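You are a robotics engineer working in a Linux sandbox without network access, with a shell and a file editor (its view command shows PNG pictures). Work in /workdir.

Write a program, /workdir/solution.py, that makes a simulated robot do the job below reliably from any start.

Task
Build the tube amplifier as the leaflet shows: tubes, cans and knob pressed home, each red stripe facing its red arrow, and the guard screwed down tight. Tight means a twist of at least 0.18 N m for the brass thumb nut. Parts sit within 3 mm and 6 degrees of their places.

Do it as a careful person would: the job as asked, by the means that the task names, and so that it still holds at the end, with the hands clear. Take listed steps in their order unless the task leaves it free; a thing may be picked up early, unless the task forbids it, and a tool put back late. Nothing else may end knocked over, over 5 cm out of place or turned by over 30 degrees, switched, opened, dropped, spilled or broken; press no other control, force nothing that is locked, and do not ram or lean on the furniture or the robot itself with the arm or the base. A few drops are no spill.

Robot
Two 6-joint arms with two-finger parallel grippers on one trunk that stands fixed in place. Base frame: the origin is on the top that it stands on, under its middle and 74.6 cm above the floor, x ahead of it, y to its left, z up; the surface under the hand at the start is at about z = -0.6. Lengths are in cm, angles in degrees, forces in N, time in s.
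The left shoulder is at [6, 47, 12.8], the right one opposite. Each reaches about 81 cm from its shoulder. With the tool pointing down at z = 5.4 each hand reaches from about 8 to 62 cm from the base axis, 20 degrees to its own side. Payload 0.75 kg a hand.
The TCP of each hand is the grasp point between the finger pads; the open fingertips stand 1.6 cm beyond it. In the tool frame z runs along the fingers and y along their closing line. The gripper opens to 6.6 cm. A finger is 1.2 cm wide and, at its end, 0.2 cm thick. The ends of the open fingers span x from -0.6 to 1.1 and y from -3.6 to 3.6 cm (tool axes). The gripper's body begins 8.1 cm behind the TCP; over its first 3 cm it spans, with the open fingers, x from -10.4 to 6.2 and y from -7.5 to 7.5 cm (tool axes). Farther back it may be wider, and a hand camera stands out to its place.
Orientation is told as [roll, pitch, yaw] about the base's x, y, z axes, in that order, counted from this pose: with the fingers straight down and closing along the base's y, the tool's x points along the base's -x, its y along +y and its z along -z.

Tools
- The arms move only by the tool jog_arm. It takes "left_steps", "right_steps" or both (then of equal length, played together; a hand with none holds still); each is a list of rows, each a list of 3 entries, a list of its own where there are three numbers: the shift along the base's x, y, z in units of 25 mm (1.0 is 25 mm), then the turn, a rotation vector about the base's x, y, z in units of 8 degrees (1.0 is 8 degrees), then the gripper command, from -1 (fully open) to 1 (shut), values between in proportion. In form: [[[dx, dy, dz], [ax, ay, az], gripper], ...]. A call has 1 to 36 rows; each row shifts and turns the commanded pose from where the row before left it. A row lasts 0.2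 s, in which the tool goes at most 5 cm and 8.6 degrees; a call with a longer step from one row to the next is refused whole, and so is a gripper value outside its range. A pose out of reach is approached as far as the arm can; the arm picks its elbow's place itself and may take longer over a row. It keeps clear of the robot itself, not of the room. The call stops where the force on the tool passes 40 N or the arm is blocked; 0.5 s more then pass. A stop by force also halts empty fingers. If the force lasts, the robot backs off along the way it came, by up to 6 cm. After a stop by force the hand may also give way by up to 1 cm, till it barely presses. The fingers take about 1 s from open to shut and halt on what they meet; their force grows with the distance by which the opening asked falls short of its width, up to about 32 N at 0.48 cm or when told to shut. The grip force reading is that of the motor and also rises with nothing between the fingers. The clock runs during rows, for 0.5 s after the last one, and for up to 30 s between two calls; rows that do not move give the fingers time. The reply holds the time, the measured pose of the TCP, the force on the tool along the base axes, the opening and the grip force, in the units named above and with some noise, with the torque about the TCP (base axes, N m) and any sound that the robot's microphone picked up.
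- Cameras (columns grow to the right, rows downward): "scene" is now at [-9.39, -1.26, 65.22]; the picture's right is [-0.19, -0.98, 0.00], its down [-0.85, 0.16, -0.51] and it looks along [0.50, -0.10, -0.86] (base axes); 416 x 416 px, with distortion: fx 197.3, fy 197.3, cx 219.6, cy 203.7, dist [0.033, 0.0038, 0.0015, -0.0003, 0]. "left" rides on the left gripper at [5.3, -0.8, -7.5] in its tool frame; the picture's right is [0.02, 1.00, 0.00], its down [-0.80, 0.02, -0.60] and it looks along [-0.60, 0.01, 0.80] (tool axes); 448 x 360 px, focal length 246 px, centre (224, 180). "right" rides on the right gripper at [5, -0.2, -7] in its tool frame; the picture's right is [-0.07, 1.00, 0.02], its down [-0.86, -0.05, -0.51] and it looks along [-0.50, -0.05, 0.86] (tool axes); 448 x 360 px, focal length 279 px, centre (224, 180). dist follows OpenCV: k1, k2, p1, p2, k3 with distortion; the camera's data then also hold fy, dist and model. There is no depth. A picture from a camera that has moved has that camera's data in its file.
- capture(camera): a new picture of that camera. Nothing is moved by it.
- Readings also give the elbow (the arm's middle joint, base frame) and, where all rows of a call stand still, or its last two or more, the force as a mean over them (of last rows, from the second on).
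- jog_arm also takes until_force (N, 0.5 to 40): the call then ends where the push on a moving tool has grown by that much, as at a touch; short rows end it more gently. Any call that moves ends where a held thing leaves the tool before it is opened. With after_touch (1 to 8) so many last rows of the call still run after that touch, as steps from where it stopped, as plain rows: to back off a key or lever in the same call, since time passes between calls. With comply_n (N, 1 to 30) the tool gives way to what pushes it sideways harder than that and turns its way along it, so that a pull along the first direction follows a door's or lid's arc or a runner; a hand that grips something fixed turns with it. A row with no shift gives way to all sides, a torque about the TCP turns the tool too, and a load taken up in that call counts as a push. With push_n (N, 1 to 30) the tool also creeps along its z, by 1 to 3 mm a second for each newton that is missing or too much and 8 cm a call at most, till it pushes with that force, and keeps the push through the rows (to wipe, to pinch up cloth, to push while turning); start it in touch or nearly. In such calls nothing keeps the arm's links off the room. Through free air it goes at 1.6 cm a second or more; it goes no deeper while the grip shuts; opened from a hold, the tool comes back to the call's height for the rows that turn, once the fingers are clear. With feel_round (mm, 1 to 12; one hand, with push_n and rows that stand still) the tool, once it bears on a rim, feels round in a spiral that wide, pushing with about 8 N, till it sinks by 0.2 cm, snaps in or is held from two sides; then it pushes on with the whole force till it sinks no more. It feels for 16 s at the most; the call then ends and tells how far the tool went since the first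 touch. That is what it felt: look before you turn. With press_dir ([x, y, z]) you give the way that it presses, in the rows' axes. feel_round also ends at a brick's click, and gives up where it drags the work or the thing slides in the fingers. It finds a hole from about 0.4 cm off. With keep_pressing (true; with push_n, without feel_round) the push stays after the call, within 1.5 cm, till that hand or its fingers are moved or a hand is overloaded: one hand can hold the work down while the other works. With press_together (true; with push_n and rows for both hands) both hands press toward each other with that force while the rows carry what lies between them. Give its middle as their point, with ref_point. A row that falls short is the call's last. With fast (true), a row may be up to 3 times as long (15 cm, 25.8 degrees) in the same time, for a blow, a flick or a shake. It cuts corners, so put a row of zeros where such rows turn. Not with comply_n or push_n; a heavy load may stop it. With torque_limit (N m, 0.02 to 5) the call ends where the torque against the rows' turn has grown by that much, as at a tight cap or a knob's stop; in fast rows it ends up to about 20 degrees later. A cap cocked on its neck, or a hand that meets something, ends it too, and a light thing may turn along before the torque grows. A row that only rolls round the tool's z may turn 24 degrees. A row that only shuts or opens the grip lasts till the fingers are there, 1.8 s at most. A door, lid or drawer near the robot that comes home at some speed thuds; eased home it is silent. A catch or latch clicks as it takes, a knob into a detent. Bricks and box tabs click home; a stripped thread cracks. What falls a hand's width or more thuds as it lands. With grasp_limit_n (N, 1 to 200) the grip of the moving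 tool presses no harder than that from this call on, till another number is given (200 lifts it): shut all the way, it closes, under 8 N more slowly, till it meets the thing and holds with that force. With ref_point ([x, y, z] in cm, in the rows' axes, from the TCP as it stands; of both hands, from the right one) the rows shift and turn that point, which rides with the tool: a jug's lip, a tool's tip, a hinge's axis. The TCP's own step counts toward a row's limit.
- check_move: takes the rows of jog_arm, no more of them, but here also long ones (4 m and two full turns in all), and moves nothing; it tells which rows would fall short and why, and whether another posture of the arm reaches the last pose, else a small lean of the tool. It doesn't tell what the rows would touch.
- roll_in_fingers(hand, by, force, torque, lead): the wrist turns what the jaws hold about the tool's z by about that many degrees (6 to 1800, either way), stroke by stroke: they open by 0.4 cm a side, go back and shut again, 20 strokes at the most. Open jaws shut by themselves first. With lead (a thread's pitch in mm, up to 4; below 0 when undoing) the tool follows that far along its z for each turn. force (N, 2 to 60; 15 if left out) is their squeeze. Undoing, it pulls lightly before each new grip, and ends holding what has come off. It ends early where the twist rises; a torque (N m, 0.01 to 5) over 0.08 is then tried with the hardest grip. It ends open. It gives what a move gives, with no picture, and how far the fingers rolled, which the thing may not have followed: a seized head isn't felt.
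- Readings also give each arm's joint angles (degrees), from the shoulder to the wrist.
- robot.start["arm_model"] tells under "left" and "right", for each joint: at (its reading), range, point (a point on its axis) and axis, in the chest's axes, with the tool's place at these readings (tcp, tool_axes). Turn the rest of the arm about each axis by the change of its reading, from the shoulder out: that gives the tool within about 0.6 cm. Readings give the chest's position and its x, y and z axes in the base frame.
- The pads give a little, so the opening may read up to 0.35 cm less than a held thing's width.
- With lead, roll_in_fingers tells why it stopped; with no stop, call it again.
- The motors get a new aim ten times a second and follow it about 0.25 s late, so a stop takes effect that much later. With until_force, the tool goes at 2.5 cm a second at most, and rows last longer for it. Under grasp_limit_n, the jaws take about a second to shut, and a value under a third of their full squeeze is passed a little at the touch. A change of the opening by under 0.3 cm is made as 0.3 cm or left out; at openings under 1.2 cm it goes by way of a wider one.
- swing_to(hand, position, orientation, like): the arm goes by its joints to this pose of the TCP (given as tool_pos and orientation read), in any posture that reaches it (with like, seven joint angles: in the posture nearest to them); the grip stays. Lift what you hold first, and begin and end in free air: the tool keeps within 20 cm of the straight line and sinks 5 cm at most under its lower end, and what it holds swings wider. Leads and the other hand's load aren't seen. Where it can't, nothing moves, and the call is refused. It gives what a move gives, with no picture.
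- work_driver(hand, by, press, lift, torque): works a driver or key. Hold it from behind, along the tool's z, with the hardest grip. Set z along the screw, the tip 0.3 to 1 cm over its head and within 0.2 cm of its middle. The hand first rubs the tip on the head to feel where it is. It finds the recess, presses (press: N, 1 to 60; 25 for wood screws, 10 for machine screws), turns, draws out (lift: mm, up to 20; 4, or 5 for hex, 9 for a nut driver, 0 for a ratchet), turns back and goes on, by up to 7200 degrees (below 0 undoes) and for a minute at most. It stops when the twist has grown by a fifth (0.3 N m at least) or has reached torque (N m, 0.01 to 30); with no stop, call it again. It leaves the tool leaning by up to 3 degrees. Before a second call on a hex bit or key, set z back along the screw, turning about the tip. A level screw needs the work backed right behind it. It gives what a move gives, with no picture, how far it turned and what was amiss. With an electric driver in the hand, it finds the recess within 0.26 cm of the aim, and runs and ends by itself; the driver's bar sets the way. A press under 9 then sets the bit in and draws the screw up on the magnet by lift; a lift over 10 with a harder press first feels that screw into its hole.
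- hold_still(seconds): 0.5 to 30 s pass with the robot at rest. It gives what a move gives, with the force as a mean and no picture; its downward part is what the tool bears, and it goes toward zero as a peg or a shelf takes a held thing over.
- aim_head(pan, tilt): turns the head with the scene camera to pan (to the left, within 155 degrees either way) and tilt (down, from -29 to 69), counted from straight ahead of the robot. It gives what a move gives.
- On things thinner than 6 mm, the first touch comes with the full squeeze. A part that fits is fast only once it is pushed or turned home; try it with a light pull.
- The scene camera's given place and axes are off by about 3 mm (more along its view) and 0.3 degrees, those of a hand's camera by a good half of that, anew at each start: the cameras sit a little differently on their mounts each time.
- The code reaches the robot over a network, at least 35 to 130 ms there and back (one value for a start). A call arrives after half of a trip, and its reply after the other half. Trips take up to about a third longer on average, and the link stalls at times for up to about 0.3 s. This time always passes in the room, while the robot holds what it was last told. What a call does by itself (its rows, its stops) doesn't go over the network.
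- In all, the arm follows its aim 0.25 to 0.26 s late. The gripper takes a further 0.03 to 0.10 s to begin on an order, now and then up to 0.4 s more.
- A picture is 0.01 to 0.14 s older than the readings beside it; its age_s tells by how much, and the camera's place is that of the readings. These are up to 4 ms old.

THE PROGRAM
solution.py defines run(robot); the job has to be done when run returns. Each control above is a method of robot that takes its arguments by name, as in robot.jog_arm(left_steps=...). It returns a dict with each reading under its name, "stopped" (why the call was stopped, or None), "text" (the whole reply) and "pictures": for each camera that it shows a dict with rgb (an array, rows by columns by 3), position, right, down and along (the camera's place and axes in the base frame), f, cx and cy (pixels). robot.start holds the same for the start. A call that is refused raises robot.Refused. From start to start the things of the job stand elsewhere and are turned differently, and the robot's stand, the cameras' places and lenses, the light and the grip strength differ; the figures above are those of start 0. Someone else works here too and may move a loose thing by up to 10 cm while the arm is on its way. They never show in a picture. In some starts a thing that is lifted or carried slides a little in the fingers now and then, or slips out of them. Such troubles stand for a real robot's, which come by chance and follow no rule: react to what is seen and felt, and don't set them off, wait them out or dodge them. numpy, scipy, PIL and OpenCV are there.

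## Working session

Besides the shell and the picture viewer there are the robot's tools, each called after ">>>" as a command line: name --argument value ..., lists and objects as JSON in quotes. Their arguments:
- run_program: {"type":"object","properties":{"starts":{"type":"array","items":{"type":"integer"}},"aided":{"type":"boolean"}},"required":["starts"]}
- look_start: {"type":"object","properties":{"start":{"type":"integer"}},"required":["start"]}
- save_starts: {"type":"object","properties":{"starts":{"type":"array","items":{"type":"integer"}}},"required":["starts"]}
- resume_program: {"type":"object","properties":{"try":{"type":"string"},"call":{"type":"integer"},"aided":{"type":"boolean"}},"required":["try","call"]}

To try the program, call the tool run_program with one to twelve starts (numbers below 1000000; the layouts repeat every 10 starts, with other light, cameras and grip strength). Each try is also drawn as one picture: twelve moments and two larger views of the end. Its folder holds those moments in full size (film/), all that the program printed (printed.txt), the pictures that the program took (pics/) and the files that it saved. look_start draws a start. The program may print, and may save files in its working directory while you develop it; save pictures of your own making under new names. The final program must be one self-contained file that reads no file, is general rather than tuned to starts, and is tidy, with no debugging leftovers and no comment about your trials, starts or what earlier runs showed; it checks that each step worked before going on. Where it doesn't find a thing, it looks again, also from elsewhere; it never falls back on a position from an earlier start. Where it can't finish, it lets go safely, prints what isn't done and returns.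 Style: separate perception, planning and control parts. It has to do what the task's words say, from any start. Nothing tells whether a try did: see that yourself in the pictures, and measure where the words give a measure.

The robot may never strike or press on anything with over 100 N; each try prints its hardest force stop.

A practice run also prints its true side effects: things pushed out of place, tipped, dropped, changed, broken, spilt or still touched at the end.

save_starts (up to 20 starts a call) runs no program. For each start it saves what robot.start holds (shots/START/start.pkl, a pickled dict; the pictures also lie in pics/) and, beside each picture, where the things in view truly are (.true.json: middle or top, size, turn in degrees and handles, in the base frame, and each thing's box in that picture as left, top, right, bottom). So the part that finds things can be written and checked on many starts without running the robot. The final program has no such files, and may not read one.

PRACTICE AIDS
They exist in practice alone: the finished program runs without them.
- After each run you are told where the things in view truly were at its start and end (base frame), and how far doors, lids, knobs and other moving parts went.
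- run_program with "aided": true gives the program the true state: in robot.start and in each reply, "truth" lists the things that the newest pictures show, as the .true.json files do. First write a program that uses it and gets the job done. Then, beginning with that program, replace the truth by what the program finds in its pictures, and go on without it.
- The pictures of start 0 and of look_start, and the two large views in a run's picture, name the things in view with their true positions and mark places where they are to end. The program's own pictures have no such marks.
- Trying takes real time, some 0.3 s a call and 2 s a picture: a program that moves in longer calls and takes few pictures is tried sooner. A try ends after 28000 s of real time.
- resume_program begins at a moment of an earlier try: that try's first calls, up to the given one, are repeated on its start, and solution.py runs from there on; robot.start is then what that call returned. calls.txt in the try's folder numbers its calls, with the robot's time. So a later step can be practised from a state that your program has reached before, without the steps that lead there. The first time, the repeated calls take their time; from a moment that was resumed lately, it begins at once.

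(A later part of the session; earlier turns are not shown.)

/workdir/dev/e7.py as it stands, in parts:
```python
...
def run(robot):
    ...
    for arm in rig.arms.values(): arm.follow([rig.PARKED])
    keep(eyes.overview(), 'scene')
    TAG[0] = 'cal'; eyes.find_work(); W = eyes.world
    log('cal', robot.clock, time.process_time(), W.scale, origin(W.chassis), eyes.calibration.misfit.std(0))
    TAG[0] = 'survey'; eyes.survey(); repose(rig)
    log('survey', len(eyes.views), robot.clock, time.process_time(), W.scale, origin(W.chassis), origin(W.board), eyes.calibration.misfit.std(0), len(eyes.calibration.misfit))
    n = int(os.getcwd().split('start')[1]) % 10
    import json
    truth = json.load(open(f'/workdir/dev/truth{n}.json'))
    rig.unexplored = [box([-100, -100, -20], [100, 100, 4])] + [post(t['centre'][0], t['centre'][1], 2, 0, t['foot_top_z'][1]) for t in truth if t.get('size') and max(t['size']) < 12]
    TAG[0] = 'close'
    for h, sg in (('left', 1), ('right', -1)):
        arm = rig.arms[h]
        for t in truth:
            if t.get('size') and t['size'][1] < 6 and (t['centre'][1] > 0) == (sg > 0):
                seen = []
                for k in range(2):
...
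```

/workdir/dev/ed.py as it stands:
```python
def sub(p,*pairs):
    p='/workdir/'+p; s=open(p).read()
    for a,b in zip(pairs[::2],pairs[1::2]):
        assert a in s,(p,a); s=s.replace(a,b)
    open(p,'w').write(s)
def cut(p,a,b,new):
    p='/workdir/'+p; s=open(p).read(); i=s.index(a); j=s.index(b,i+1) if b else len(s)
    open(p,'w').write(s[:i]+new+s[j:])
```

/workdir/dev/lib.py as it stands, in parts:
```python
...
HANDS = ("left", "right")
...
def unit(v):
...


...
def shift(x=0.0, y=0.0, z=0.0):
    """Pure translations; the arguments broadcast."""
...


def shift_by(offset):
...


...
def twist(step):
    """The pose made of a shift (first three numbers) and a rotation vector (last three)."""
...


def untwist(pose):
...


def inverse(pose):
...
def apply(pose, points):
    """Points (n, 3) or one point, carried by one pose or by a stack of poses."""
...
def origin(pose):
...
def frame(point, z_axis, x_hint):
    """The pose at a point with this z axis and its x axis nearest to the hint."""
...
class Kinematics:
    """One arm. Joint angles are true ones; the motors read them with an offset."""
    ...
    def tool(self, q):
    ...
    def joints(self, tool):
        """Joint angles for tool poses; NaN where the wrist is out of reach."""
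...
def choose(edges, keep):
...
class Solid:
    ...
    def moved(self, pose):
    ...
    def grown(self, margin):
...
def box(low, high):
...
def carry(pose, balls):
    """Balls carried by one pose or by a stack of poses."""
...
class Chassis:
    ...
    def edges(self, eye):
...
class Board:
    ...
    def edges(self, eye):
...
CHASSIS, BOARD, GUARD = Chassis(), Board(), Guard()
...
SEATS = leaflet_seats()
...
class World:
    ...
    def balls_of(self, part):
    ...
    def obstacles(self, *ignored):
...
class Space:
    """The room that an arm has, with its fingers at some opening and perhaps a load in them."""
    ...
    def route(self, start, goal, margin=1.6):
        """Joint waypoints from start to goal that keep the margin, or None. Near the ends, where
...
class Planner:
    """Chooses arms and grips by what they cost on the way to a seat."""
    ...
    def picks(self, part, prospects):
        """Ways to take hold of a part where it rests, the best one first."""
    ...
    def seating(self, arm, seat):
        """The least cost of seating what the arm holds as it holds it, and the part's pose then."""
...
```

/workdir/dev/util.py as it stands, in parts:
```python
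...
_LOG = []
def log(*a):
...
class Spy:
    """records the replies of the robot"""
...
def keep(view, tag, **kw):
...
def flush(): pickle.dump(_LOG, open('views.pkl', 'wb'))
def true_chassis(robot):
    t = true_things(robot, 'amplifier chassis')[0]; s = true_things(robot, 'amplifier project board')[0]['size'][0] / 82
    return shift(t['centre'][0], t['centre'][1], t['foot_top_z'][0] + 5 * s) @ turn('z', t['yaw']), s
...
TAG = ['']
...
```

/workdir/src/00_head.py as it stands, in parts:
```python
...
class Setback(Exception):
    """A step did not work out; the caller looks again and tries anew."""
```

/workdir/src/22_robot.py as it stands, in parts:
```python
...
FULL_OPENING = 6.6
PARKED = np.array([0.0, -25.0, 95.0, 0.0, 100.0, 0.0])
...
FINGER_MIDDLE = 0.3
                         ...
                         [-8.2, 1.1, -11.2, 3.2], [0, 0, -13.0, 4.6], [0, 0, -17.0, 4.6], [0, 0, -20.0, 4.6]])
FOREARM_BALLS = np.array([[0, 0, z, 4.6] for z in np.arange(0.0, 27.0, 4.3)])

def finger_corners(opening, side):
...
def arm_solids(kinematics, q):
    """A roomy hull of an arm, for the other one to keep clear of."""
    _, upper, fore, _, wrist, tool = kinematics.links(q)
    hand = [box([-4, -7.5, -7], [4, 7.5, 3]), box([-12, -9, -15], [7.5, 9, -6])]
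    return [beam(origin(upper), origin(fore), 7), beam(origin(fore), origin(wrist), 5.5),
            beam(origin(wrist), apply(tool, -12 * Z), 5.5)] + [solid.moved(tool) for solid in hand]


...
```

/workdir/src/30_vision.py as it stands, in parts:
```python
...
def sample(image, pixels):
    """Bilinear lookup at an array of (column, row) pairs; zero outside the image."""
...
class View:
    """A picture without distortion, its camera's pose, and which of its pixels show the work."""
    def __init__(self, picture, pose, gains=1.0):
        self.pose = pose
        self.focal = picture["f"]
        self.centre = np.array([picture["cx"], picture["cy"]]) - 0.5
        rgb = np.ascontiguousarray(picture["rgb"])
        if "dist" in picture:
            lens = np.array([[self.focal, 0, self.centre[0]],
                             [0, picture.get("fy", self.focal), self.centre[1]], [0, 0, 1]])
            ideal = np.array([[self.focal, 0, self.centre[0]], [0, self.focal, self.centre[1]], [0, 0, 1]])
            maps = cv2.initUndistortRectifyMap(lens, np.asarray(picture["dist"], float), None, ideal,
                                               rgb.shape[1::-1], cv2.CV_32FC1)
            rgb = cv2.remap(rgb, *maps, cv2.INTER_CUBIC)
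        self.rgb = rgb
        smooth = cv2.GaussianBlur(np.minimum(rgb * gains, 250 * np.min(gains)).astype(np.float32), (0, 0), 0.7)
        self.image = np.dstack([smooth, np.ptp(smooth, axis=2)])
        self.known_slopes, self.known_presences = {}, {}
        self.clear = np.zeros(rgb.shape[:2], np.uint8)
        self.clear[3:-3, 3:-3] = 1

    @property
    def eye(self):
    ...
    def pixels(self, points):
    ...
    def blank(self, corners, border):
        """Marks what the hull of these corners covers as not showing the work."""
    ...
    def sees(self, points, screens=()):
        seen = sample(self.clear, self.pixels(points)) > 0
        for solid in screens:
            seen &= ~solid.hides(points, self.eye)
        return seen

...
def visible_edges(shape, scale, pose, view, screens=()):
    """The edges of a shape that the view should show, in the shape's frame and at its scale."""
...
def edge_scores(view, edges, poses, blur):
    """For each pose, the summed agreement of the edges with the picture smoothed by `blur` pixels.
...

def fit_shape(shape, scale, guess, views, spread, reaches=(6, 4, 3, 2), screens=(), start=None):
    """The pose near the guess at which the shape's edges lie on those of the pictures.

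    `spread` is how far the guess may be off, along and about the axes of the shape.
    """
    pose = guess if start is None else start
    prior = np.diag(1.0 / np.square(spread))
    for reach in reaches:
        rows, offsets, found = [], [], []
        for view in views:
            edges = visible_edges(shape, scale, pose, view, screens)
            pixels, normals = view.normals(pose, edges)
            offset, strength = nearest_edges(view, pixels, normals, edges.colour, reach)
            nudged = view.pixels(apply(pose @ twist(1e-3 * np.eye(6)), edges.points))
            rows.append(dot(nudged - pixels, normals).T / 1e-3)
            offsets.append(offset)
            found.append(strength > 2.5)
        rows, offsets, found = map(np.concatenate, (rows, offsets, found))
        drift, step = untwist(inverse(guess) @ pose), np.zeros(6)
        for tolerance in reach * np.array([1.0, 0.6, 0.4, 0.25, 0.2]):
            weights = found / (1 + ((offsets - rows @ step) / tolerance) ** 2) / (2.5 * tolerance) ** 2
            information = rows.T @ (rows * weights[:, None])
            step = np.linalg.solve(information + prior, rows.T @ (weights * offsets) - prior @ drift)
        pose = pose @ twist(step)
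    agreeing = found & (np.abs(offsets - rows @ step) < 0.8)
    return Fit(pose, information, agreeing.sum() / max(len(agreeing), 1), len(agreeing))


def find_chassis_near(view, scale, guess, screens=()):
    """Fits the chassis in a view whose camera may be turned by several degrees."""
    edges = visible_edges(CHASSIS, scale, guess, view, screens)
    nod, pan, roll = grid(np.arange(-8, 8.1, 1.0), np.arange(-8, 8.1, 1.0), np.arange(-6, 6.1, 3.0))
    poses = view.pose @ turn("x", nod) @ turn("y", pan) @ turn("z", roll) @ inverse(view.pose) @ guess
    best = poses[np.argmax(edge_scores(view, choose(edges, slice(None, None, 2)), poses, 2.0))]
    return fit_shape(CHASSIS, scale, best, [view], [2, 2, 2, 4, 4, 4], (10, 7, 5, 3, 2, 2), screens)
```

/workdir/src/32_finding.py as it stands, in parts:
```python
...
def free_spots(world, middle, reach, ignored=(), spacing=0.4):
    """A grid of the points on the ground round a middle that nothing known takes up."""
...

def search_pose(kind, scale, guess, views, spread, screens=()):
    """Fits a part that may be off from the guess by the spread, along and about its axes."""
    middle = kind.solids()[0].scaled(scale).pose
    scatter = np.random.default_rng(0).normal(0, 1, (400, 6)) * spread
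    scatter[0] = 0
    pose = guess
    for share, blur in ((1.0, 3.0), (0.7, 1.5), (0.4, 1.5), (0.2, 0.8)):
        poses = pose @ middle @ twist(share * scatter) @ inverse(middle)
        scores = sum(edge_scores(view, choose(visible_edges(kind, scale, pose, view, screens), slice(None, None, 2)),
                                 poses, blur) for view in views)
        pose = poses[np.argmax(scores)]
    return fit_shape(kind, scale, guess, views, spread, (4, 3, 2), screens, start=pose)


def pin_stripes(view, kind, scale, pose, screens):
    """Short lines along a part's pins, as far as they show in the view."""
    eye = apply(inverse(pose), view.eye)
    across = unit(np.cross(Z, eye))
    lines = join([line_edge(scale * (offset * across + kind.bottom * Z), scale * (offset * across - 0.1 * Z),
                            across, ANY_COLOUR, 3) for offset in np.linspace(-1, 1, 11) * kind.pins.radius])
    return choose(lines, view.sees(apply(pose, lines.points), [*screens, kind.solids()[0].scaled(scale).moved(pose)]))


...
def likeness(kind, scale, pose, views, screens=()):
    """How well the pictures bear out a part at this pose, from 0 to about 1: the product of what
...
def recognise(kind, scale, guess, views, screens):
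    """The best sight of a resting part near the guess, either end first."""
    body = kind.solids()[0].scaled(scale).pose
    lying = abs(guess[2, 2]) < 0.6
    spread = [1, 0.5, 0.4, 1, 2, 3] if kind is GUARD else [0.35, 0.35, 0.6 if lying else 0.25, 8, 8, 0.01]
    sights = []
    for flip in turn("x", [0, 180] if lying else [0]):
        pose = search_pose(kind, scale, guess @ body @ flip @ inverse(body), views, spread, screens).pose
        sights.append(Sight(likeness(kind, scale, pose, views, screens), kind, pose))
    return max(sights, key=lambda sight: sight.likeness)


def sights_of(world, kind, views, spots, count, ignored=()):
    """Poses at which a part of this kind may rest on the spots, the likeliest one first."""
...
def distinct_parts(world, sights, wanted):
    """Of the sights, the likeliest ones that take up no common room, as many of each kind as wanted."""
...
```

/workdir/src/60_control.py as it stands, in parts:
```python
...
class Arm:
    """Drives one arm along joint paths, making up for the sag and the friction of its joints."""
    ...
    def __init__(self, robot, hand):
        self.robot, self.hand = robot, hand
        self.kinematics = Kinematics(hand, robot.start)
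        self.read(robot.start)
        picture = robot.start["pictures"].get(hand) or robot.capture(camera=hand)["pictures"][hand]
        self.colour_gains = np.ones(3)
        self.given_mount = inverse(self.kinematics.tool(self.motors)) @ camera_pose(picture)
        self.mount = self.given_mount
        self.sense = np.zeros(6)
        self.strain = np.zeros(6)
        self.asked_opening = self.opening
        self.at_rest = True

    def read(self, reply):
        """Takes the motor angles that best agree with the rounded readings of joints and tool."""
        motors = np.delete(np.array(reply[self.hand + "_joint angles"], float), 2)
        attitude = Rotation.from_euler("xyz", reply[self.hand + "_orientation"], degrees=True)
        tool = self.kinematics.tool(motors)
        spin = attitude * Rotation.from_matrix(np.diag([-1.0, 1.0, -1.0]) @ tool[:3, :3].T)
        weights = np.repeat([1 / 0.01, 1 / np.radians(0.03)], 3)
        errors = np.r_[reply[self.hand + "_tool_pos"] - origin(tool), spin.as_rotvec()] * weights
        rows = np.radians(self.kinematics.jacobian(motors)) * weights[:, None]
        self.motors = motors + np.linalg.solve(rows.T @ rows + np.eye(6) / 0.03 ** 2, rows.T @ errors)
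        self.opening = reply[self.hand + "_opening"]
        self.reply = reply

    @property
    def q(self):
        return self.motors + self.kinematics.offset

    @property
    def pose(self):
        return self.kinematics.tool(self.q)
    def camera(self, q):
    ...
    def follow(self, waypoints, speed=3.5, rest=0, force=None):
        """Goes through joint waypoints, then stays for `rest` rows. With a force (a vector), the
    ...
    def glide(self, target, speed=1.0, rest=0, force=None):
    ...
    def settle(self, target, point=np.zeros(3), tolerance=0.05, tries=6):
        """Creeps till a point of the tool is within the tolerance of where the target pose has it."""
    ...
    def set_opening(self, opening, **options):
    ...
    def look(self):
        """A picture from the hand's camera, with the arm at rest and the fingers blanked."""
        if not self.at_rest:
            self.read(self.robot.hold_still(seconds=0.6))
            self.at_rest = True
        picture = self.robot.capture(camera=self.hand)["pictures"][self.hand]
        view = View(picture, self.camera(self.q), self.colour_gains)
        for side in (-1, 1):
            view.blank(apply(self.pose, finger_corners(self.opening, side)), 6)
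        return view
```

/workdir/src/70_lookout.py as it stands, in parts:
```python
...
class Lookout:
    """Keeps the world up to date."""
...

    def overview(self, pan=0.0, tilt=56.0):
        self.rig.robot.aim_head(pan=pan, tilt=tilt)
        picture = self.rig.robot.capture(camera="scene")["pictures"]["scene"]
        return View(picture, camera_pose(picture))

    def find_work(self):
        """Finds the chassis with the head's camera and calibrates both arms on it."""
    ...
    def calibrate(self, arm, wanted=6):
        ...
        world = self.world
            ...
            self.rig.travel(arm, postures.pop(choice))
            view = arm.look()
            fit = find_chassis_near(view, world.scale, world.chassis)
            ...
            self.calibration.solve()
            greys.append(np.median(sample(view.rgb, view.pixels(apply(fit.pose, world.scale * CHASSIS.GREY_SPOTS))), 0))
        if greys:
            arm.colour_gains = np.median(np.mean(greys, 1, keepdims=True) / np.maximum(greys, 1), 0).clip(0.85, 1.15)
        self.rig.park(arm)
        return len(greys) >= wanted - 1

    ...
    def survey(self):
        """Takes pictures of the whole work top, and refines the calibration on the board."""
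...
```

```bash
cd /workdir && python3 - <<'E'
import sys; sys.path.insert(0,'/workdir/dev')
from ed import *
sub('src/30_vision.py','screens=(), start=None):','screens=(), start=None, pivot=np.eye(4)):',
'''along and about the axes of the shape.''','''along and about the axes of `pivot`, a pose in the shape.''',
'apply(pose @ twist(1e-3 * np.eye(6)), edges.points)','apply(pose @ pivot @ twist(1e-3 * np.eye(6)) @ inverse(pivot), edges.points)',
'untwist(inverse(guess) @ pose), np.zeros(6)','untwist(inverse(guess @ pivot) @ pose @ pivot), np.zeros(6)',
'pose = pose @ twist(step)','pose = pose @ pivot @ twist(step) @ inverse(pivot)',
'''        self.clear[3:-3, 3:-3] = 1
''','''        self.clear[3:-3, 3:-3] = 1
        self.screens = []
''','for solid in screens:\n            seen &=','for solid in (*self.screens, *screens):\n            seen &=')
cut('src/32_finding.py','def search_pose(','def pin_stripes(','''def search_pose(kind, scale, guess, views, spread, pivot, screens=()):
    """Fits a part that may be off from the guess by the spread, along and about the pivot's axes."""
    scatter = np.random.default_rng(0).normal(0, 1, (400, 6)) * spread
    scatter[0] = 0
    pose = guess
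    for share, blur in ((1.0, 3.0), (0.7, 1.5), (0.4, 1.5), (0.2, 0.8)):
        poses = pose @ pivot @ twist(share * scatter) @ inverse(pivot)
        scores = sum(edge_scores(view, choose(visible_edges(kind, scale, pose, view, screens), slice(None, None, 2)),
                                 poses, blur) for view in views)
        pose = poses[np.argmax(scores)]
    return fit_shape(kind, scale, guess, views, spread, (4, 3, 2), screens, pose, pivot)


''')
sub('src/32_finding.py','views, spread, screens).pose','views, spread, body, screens).pose')
sub('src/60_control.py','''        self.kinematics = Kinematics(hand, robot.start)
''','''        self.kinematics = Kinematics(hand, robot.start)
        self.load = self.grip = None     # the part in the fingers, and the tool's pose in its frame
''','''        self.reply = reply
''','''        self.reply = reply
        if self.load:
            self.load.pose = self.pose @ inverse(self.grip)

    def hold(self, part):
        """Notes that the part, at its present pose, rides with the tool."""
        self.load, self.grip = part, inverse(part.pose) @ self.pose
''','''        view = View(picture, self.camera(self.q), self.colour_gains)
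        for side in (-1, 1):
            view.blank(apply(self.pose, finger_corners(self.opening, side)), 6)
        return view''','''        return View(picture, self.camera(self.q), self.colour_gains)''',''', with the arm at rest and the fingers blanked.''',''', with the arm at rest.''')
sub('src/70_lookout.py','arm.look()','self.look(arm)','''    def overview(''','''    def look(self, arm):
        """A view from a hand, in which the fingers and the other arm are ruled out."""
        view, other = arm.look(), self.rig.other(arm)
        for hand, side in itertools.product((arm, other), (-1, 1)):
            corners = apply(hand.pose, finger_corners(hand.opening, side))[:16 if hand is arm else None]
            if view.local(corners)[:, 2].min() > 0.5:
                view.blank(corners, 5)
        view.screens = arm_solids(other.kinematics, other.q)[:3] + [PALM.moved(other.pose)]
        return view

    def overview(''','''            greys.append(np.median(sample(view.rgb, view.pixels(apply(fit.pose, world.scale * CHASSIS.GREY_SPOTS))), 0))
        if greys:
            arm.colour_gains = np.median(np.mean(greys, 1, keepdims=True) / np.maximum(greys, 1), 0).clip(0.85, 1.15)
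''','''            gains.append(colour_gains(view, world.scale, fit.pose))
        if gains:
            arm.colour_gains = np.median(gains, 0)
''','greys','gains')
sub('src/30_vision.py','def find_chassis_near(','''def colour_gains(view, scale, chassis):
    """The gains that make the transformer grey and give the top plate its usual brightness."""
    grey, plate = (np.median(sample(view.rgb, view.pixels(apply(chassis, scale * spots[:, :3]))), 0) + 1
                   for spots in (CHASSIS.GREY_SPOTS, CHASSIS.PATCHES[:24]))
    balance = np.clip(grey.mean() / grey * [1, 1.015, 0.98], 0.85, 1.15)
    return balance * 190 / np.mean(plate * balance)


def find_chassis_near(''')
sub('src/22_robot.py','FOREARM_BALLS =','PALM = box([-10.4, -7.5, -14], [6.5, 7.5, -7])\nFOREARM_BALLS =','box([-12, -9, -15], [7.5, 9, -6])','PALM.grown(1.0)')
E
cat >> src/70_lookout.py <<'E'

    def find_parts(self, wanted):
        spots = free_spots(self.world, self.WORK_MIDDLE, self.WORK_REACH)
        sights = [sight for kind in dict.fromkeys(wanted) for sight in sights_of(self.world, kind, self.views, spots, 10)]
        self.world.parts += distinct_parts(self.world, sights, wanted)
        self.rig.unexplored = []

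    def measure_hold(self, arm, views):
        """Finds how a part sits between the fingers; returns how well the views bear that out."""
        part, scale = arm.load, self.world.scale
        screens = self.world.screens(part)
        part.pose = search_pose(part.kind, scale, part.pose, views, [0.25, 0.03, 0.25, 0.6, 5, 0.6],
                                arm.grip @ shift(FINGER_MIDDLE, 0, 0.7), screens).pose
        arm.hold(part)
        return likeness(part.kind, scale, part.pose, views, screens)
E
cat > src/62_rig.py <<'E'
class Rig:
    """Both arms, moved clear of the work and of each other."""

    def __init__(self, robot):
        self.robot = robot
        self.arms = {hand: Arm(robot, hand) for hand in HANDS}
        self.world = None
        self.unexplored = []

    def other(self, arm):
        return next(other for other in self.arms.values() if other is not arm)

    def space(self, arm):
        other = self.other(arm)
        solids = self.world.obstacles(arm.load) + self.unexplored + arm_solids(other.kinematics, other.q)
        load = arm.load and carry(inverse(arm.grip), self.world.balls_of(arm.load))
        return Space(arm.kinematics, solids, max(arm.opening, arm.asked_opening), load)

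    def travel(self, arm, goal):
        """Takes an arm to joint angles on a free way."""
        for _ in range(3):
            way = self.space(arm).route(arm.q, goal)
            if way is None:
                break
            if arm.follow(way, rest=3) and np.abs(arm.q - goal).max() < 3:
                return
        raise Setback(f"the {arm.hand} arm found no free way")

    def reach(self, arm, tool):
        self.travel(arm, arm.kinematics.joints(tool))

    def park(self, arm):
        if np.abs(arm.q - PARKED).max() > 3:
            self.travel(arm, PARKED)
E
cat > src/80_handling.py <<'E'
# ======================================================================================
# Control: picking up, passing on and setting down
# ======================================================================================

def squared_up(kind, pose, tool):
    """The pose that a part takes when flat fingers shut on it."""
    pads = tool @ shift(FINGER_MIDDLE, 0, 0.7)
    local = inverse(pads) @ pose
    spine = 0 if kind is GUARD else 2
    along = local[:3, spine]
    touched = origin(local) - along * (origin(local) @ along)
    turned = twist([0, 0, 0, *np.degrees(np.cross(along, unit(along * [1, 0, 1])))])
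    return pads @ shift_by(touched * [1, 0, 1]) @ turned @ shift_by(-touched) @ local


class Handler:
    def __init__(self, rig, lookout, planner):
        self.rig, self.lookout, self.planner, self.world = rig, lookout, planner, rig.world

    def take(self, arm, part, grip, opening):
        """Goes up to a part, checks its place, and shuts the fingers on it."""
        arm.asked_opening = min(opening, FULL_OPENING)
        self.rig.reach(arm, part.pose @ grip @ Planner.BACK_OFF)
        view = self.lookout.look(arm)
        pivot = inverse(part.pose) @ frame(origin(part.pose @ grip), origin(part.pose @ grip) - view.eye, X)
        pose = search_pose(part.kind, self.world.scale, part.pose, [view], [0.25, 0.25, 0.05, 0.5, 0.5, 2], pivot,
                           self.world.screens(part)).pose
        log("  take: off", untwist(inverse(part.pose @ grip) @ pose @ grip), round(likeness(part.kind, self.world.scale, pose, [view], self.world.screens(part)), 2))
        show(view, part.kind, pose)
        part.pose = pose
        arm.glide(pose @ grip @ shift(z=-1.5), speed=1.5)
        arm.glide(pose @ grip, speed=0.6, rest=2)
        log("  at", untwist(inverse(pose @ grip) @ arm.pose))
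        part.pose = squared_up(part.kind, pose, arm.pose)
        arm.hold(part)
        arm.set_opening(0.0)
        log("  shut", arm.opening, arm.reply[arm.hand + "_grip_force"])

    def let_go(self, arm, room=1.0):
        arm.load = None
        arm.set_opening(arm.opening + 0.2 + room)
        arm.glide(arm.pose @ Planner.BACK_OFF, speed=1.2)

    def measure(self, arm):
        before = arm.grip
        view = self.lookout.look(arm)
        score = self.lookout.measure_hold(arm, [view])
        show(view, arm.load.kind, arm.load.pose)
        log("  in hand", untwist(inverse(before) @ arm.grip), round(score, 2))

    def pick(self, part, prospects):
        pick = self.planner.picks(part, prospects)[0]
        arm = pick.arm
        self.rig.park(self.rig.other(arm))
        self.take(arm, part, pick.grip, pick.opening)
        arm.glide(shift(z=3) @ arm.pose, rest=3)
        self.measure(arm)
        return arm

    def pass_on(self, giver, handover):
        part, taker = giver.load, self.rig.other(giver)
        self.rig.park(taker)
        self.rig.reach(giver, handover.meeting @ giver.grip)
        self.take(taker, part, handover.grip, giver.opening + 1.6)
        self.let_go(giver)
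        self.measure(taker)
        self.rig.park(giver)
        return taker

    def bring(self, part, seat):
        prospects = self.planner.prospects(part, seat)
        arm = self.pick(part, prospects)
        for _ in range(4):
            cost, goal = self.planner.seating(arm, seat)
            handover = cost > 2.5 and self.planner.handover(arm, self.rig.other(arm), prospects)
            if not handover or cost < handover.cost:
                return arm, goal
            arm = self.pass_on(arm, handover)
E
python3 - <<'E'
import sys; sys.path.insert(0,'/workdir/dev')
from ed import *
cut('dev/util.py','def true_chassis',None,'''TAG = ['']; RIG = []; _SHOWN = []
_look = Lookout.look
def _spy_look(self, arm):
    v = _look(self, arm); o = self.rig.other(arm); RIG[:] = [self.rig]; W = self.world
    v.index = keep(v, TAG[0], hand=arm.hand, motors=arm.motors, tool=arm.pose, other=o.pose, gains=arm.colour_gains, opening=arm.opening, clock=arm.robot.clock, call=arm.robot.n, truth=arm.robot.truth,
                   chassis=W.chassis, board=W.board, scale=W.scale, parts=[(p.kind.name, p.pose, p.seated, p is arm.load, p is o.load) for p in W.parts], screens=[(s.pose, s.half, s.round) for s in v.screens]); return v
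Lookout.look = _spy_look
def show(view, kind, pose, text=''):
    W = RIG[0].world; im = cv2.resize(view.rgb, None, fx=2, fy=2, interpolation=cv2.INTER_CUBIC)
    for k, p in zip(*((kind, pose) if isinstance(kind, list) else ([kind], [pose]))):
        for q in view.pixels(apply(p, visible_edges(k, W.scale, p, view).points)): cv2.circle(im, tuple(((q + .5) * 32 - 8).astype(int).tolist()), 22, (255, 0, 255), -1, cv2.LINE_AA, 4)
    cv2.putText(im, f'{view.index} {_LOG[view.index]["hand"]} {TAG[0]} {text}', (4, 26), 0, .9, (255, 255, 0), 2)
    os.makedirs('shown', exist_ok=True); cv2.imwrite(f'shown/{len(_SHOWN):03d}.jpg', im[..., ::-1]); _SHOWN.append(1)
def guarded(f):
    def run(robot):
        try: f(Spy(robot))
        except Exception: log(traceback.format_exc()); print(traceback.format_exc()[-200:])
        flush()
    return run
''')
E
cat > dev/e8.py <<'E'
def rel(arm, goal):
    d = untwist(inverse(goal) @ arm.load.pose); R = goal[:3,:3]
    return np.r_[R @ d[:3], R @ d[3:]]
@guarded
def run(robot):
    rig = Rig(robot); eyes = Lookout(rig)
    for arm in rig.arms.values(): arm.follow([PARKED])
    TAG[0] = 'cal'; eyes.find_work(); W = eyes.world
    TAG[0] = 'survey'; eyes.survey()
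    eyes.find_parts([s.kind for s in SEATS])
    log(robot.clock, W.scale, [(p.kind.name, origin(p.pose).round(1).tolist(), round(p.l, 2)) for p in W.parts])
    pl = Planner(list(rig.arms.values()), W); H = Handler(rig, eyes, pl)
    for seat in [SEATS[k] for k in (0, 4)]:
        TAG[0] = seat.name; log('==', seat.name, robot.n, robot.clock)
        part = [p for p in W.parts if p.kind is seat.kind and not p.seated][0]
        arm, goal = H.bring(part, seat)
        rig.reach(arm, shift(z=seat.entry + 1.5) @ goal @ arm.grip)
        arm.glide(shift(z=seat.entry + .5) @ goal @ arm.grip, speed=.5, rest=3)
        v = eyes.look(arm); eyes.measure_hold(arm, [v])
        fit = fit_shape(CHASSIS, W.scale, W.chassis, [v], [.2, .2, .1, .2, .2, .3], (8, 6, 4, 3, 2), W.screens()[6:])
        show(v, [part.kind, CHASSIS], [part.pose, fit.pose])
        g2 = fit.pose @ inverse(W.chassis) @ goal; log('chassis', origin(g2) - origin(goal), fit.support, fit.count); goal = shift_by(origin(g2) - origin(goal)) @ goal
        tip = apply(inverse(arm.grip), part.kind.bottom * Z)
        arm.settle(shift(z=seat.entry + .3) @ goal @ arm.grip, tip); log('hover', rel(arm, goal))
        for z in (0.7, 0.4, 0.0):
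            arm.glide(shift(z=z) @ goal @ arm.grip, speed=.15, rest=3); log('down', z, rel(arm, goal), arm.reply[arm.hand + '_force'])
        for k in range(7):
            arm.read(robot.jog_arm(**{arm.hand + '_steps': [[[0, 0, -.1], [0, 0, 0], 1]] * 2 + [[[0, 0, 0], [0, 0, 0], 1]] * 3})); log('push', k, rel(arm, goal), arm.reply[arm.hand + '_force'], arm.opening)
        arm.read(robot.hold_still(seconds=1)); log('still', rel(arm, goal), arm.reply[arm.hand + '_force'])
        H.measure(arm); log('seen', rel(arm, goal))
        for k in range(3):
            arm.read(robot.jog_arm(**{arm.hand + '_steps': [[[0, 0, .1], [0, 0, 0], 1]] * 2 + [[[0, 0, 0], [0, 0, 0], 1]] * 3})); log('pull', k, rel(arm, goal), arm.reply[arm.hand + '_force'], arm.opening)
            if arm.reply[arm.hand + '_force'][2] < 2: break
        H.let_go(arm); part.seated = True
        show(eyes.look(arm), part.kind, goal)
    rig.park(arm)
E
cat > dev/sh.py <<'E'
import sys,glob,cv2,numpy as np
run=glob.glob(f'/workdir/runs/{sys.argv[1]}')[0]; F=sorted(glob.glob(run+'/shown/*.jpg'))
sel=eval('np.r_['+sys.argv[2]+']') if len(sys.argv)>2 else range(len(F)); cols=int(sys.argv[3]) if len(sys.argv)>3 else 4
w=min(1500//cols,896); ims=[cv2.resize(cv2.imread(F[k]),(w,w*360//448),interpolation=cv2.INTER_AREA) for k in sel if k<len(F)]
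ims+=[ims[0]*0]*(-len(ims)%cols); cv2.imwrite('/tmp/m.png',np.vstack([np.hstack(ims[k:k+cols]) for k in range(0,len(ims),cols)])); print(len(F))
E
./build.sh dev/util.py dev/e8.py
```

```text
(no output)
```

>>> run_program --starts '[3]' --aided true

```text
start 3: the program ran to its end; ended at 403 s after 176 calls; force stops 0; side effects: none; picture: runs/011_start3/film.png
truly, at the start (base frame, cm): amplifier chassis middle [37.6, 17.2, 8.7], turned -92.0 degrees; guard pillar middle [40.2, -2.8, 5.5], turned 65.0 degrees; guard pillar middle [43.8, -11.2, 5.5], turned -150.0 degrees; tube guard middle [22.9, -8.1, 2.0], turned 88.0 degrees; large vacuum tube middle [43.7, 54.0, 1.9], turned -40.0 degrees; large vacuum tube middle [45.5, 43.7, 1.9], turned 22.0 degrees; small vacuum tube middle [21.6, 24.9, 1.4], turned -79.0 degrees; small vacuum tube middle [17.3, 56.2, 0.5], turned 149.0 degrees; capacitor can middle [39.8, 32.8, 1.6], turned -24.0 degrees; capacitor can middle [20.1, 20.5, 1.6], turned -100.0 degrees; brass thumb nut middle [15.6, -8.4, 0.2], turned 134.0 degrees; brass thumb nut middle [14.1, 7.7, 0.2], turned -42.0 degrees; volume knob middle [16.1, 31.7, 0.3], turned -7.0 degrees; duster middle [26.3, -38.4, 0.9], its own corners [[20.6, -36.1, 0.7], [20.9, -44.2, -0.5], [34.7, -32.1, -0.5], [29.7, -24.7, -0.3]], 32% lying open; amplifier project board middle [34.7, 17.3, 0.9], turned -92.0 degrees
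truly, at the end (base frame, cm): amplifier chassis middle [37.7, 17.2, 8.7], turned -92.0 degrees; guard pillar middle [40.2, -2.8, 5.5], turned 65.0 degrees; guard pillar middle [43.8, -11.2, 5.5], turned -150.0 degrees; tube guard middle [23.0, -8.1, 2.0], turned 88.0 degrees; large vacuum tube middle [43.7, 54.0, 1.9], turned -40.0 degrees; large vacuum tube middle [45.5, 43.7, 1.9], turned 22.0 degrees; small vacuum tube middle [21.6, 24.9, 1.4], turned -79.0 degrees; small vacuum tube middle [17.3, 56.2, 0.5], turned 149.0 degrees; capacitor can middle [43.1, 25.2, 8.2], turned 91.0 degrees; capacitor can middle [20.1, 20.5, 1.6], turned -100.0 degrees; brass thumb nut middle [15.6, -8.4, 0.2], turned 134.0 degrees; brass thumb nut middle [14.1, 7.7, 0.2], turned -42.0 degrees; volume knob middle [16.1, 31.7, 0.3], turned -7.0 degrees; duster middle [26.3, -38.4, 0.9], its own corners [[20.6, -36.1, 0.7], [20.9, -44.2, -0.5], [34.7, -32.1, -0.5], [29.7, -24.7, -0.3]], 32% lying open; purple band t-shirt middle [32.0, 77.0, 3.8], its own corners (two of the hem, then the upper outer ends) [[19.0, 77.6, -0.1], [32.9, 79.4, -0.4], [21.2, 65.2, -0.5], [24.4, 83.7, -0.5]], the middle of its top edge [44.7, 73.6, -0.1], 13% lying open; amplifier project board middle [34.7, 17.3, 0.9], turned -92.0 degrees
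```

```bash
cd /workdir && cut -c1-260 runs/011_start3/log.txt; python3 dev/sh.py '011*'
```

```text
149.6 0.9752158130848354 [('knob', [16.0, 31.5, -0.6], np.float64(1.11)), ('large tube', [40.4, 54.8, 2.0], np.float64(1.03)), ('pillar', [43.4, -11.2, 0.2], np.float64(1.02)), ('pillar', [40.0, -3.0, 0.3], np.float64(0.98)), ('can', [40.5, 34.4, 1.6], np.floa
== can C1 65 149.6
  take: off [-0.05  0.03  0.   -0.09  0.2   0.24] 0.58
  at [0.05 0.05 0.03 0.12 0.04 0.16]
  shut 2.28 33.0
  in hand [-0.01 -0.01  0.05  0.09 -0.77  0.12] 0.01
  take: off [-0.21  0.   -0.07 -0.18 -0.06  0.51] 0.21
  at [ 0.12 -0.01  0.03 -0.09  0.31  0.15]
  shut 2.29 33.4
  in hand [-0.08 -0.   -0.13 -0.   -1.18  0.01] 0.01
  take: off [-0.02 -0.04 -0.   -0.24  0.01  0.41] 0.85
  at [-0.13  0.07 -0.    0.07 -0.29  0.12]
  shut 2.3 32.8
  in hand [ 0.04 -0.   -0.32  0.27 -0.97 -0.01] 0.54
chassis [ 0.02 -0.06 -0.02] 0.986013986013986 143
hover [-0.05  0.    1.1  -0.29 -0.24  0.09]
down 0.7 [ 0.09 -0.16  0.87 -0.18 -0.27 -0.2 ] [-6.5, 5.8, 0.3]
down 0.4 [ 0.03 -0.01  0.52  0.05 -0.19 -0.03] [2.0, -1.5, 7.5]
down 0.0 [-0.09  0.    0.31  0.01  0.01  0.05] [-1.4, 0.7, 9.0]
push 0 [ 0.08 -0.09  0.13 -0.26 -0.41 -0.01] [2.4, -2.7, 15.7] 2.28
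   # 106 jog_arm 274.4 ['heard: snap']
push 1 [ 0.13 -0.13 -0.25 -0.42 -0.69  0.01] [2.1, -2.2, 14.2] 2.28
push 2 [ 0.13 -0.15 -0.34 -0.49 -0.77  0.02] [3.0, -3.1, 22.6] 2.28
push 3 [ 0.21 -0.19 -0.58 -0.73 -1.1   0.08] [-0.9, -0.8, 22.8] 2.28
push 4 [ 0.25 -0.25 -0.75 -0.89 -1.38  0.03] [-3.8, 0.0, 23.4] 2.28
push 5 [ 0.34 -0.33 -1.11 -1.12 -1.73  0.06] [-1.7, -0.3, 23.6] 2.28
push 6 [ 0.4  -0.43 -1.59 -1.17 -1.67  0.08] [-2.4, -0.9, 24.8] 2.27
still [ 0.41 -0.43 -1.6  -1.18 -1.7   0.08] [-1.4, 0.1, 24.2]
  in hand [ 0.32  0.    0.22 -0.09 -3.8   0.01] 0.0
seen [ 0.4  -0.43 -1.35  1.56  0.92  0.07]
pull 0 [ 0.4  -0.44 -1.37  1.57  0.93  0.07] [-1.8, -0.1, 19.1] 2.27
pull 1 [ 0.38 -0.42 -1.36  1.74  1.23  0.05] [-4.2, 1.7, 10.2] 2.28
pull 2 [ 0.36 -0.41 -1.35  1.81  1.32  0.04] [-1.0, -0.5, 4.3] 2.28
== small tube V1 120 292.5
  take: off [-0.01  0.06  0.03  0.16 -0.11 -0.45] 1.07
   # 123 jog_arm 302.4 ["left hand out of reach, approached as far as the arm can: row 4 (row 4: the arm would meet the robot's body; short by 0.9 cm and 0.0 degrees)"]
   # 124 jog_arm 303.3 ["left hand out of reach, approached as far as the arm can: row 2 (row 2: the arm would meet the robot's body; short by 0.5 cm and 0.0 degrees)"]
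  at [-0.04 -0.03 -2.84  0.13 -0.11  0.11]
  shut 0.0 26.0
  in hand [ 0.07 -0.    0.02  0.22  0.61 -0.16] 0.0
  take: off [ 0.11 -0.12  0.03  0.04  0.01 -0.09] 0.0
  at [-0.02  0.06 -0.    0.05 -0.    0.25]
  shut 0.0 25.9
  in hand [-0.12 -0.01  0.08 -0.01 -1.51 -0.09] 0.0
  take: off [ 0.06 -0.06  0.02  0.   -0.   -0.01] 0.0
  at [ 0.03 -0.05  0.02  0.22 -0.04  0.24]
  shut 0.0 25.6
  in hand [-0.22 -0.   -0.16  0.07 -7.08 -0.01] 0.0
chassis [ 0.   -0.06 -0.04] 0.9824561403508771 57
hover [ 0.07 -0.04  0.99  0.3   0.21 -0.09]
down 0.7 [-0.07  0.09  0.76 -0.21 -0.1  -0.17] [10.0, -9.4, 0.9]
down 0.4 [-0.   -0.06  0.53 -0.28 -0.31 -0.08] [-5.3, 4.5, 0.1]
down 0.0 [ 0.04  0.11 -0.21  0.27  0.13  0.16] [-3.7, 3.5, 0.1]
push 0 [ 0.07  0.11 -0.56  0.4   0.19  0.18] [1.8, -2.1, 4.8] 0.0
push 1 [ 0.03  0.14 -1.04  0.35  0.12  0.23] [1.6, -1.7, 5.0] 0.0
push 2 [ 0.04  0.1  -1.49  0.33  0.11  0.35] [2.0, -1.2, 5.3] 0.0
push 3 [ 0.02  0.08 -1.99  0.34  0.07  0.38] [1.9, -0.9, 5.6] 0.0
push 4 [ 0.02  0.09 -2.55  0.36  0.07  0.29] [2.7, -2.8, 5.1] 0.0
push 5 [ 0.04  0.06 -2.67  0.34 -0.02  0.27] [1.2, -4.3, 17.4] 0.0
push 6 [ 0.15 -0.03 -2.66  0.14 -0.54  0.26] [-0.5, -3.2, 22.4] 0.0
still [ 0.15 -0.03 -2.66  0.14 -0.54  0.26] [-0.2, -2.6, 21.9]
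  in hand [-0.01  0.    0.   -0.03 -0.13  0.02] 0.0
seen [ 0.15 -0.05 -2.66  0.01 -0.53  0.27]
pull 0 [ 0.16 -0.05 -2.66  0.   -0.53  0.27] [-2.4, -0.7, 15.7] 0.0
pull 1 [ 0.04  0.05 -2.65  0.24 -0.24  0.25] [-4.1, 2.8, 1.7] 0.0
18
```

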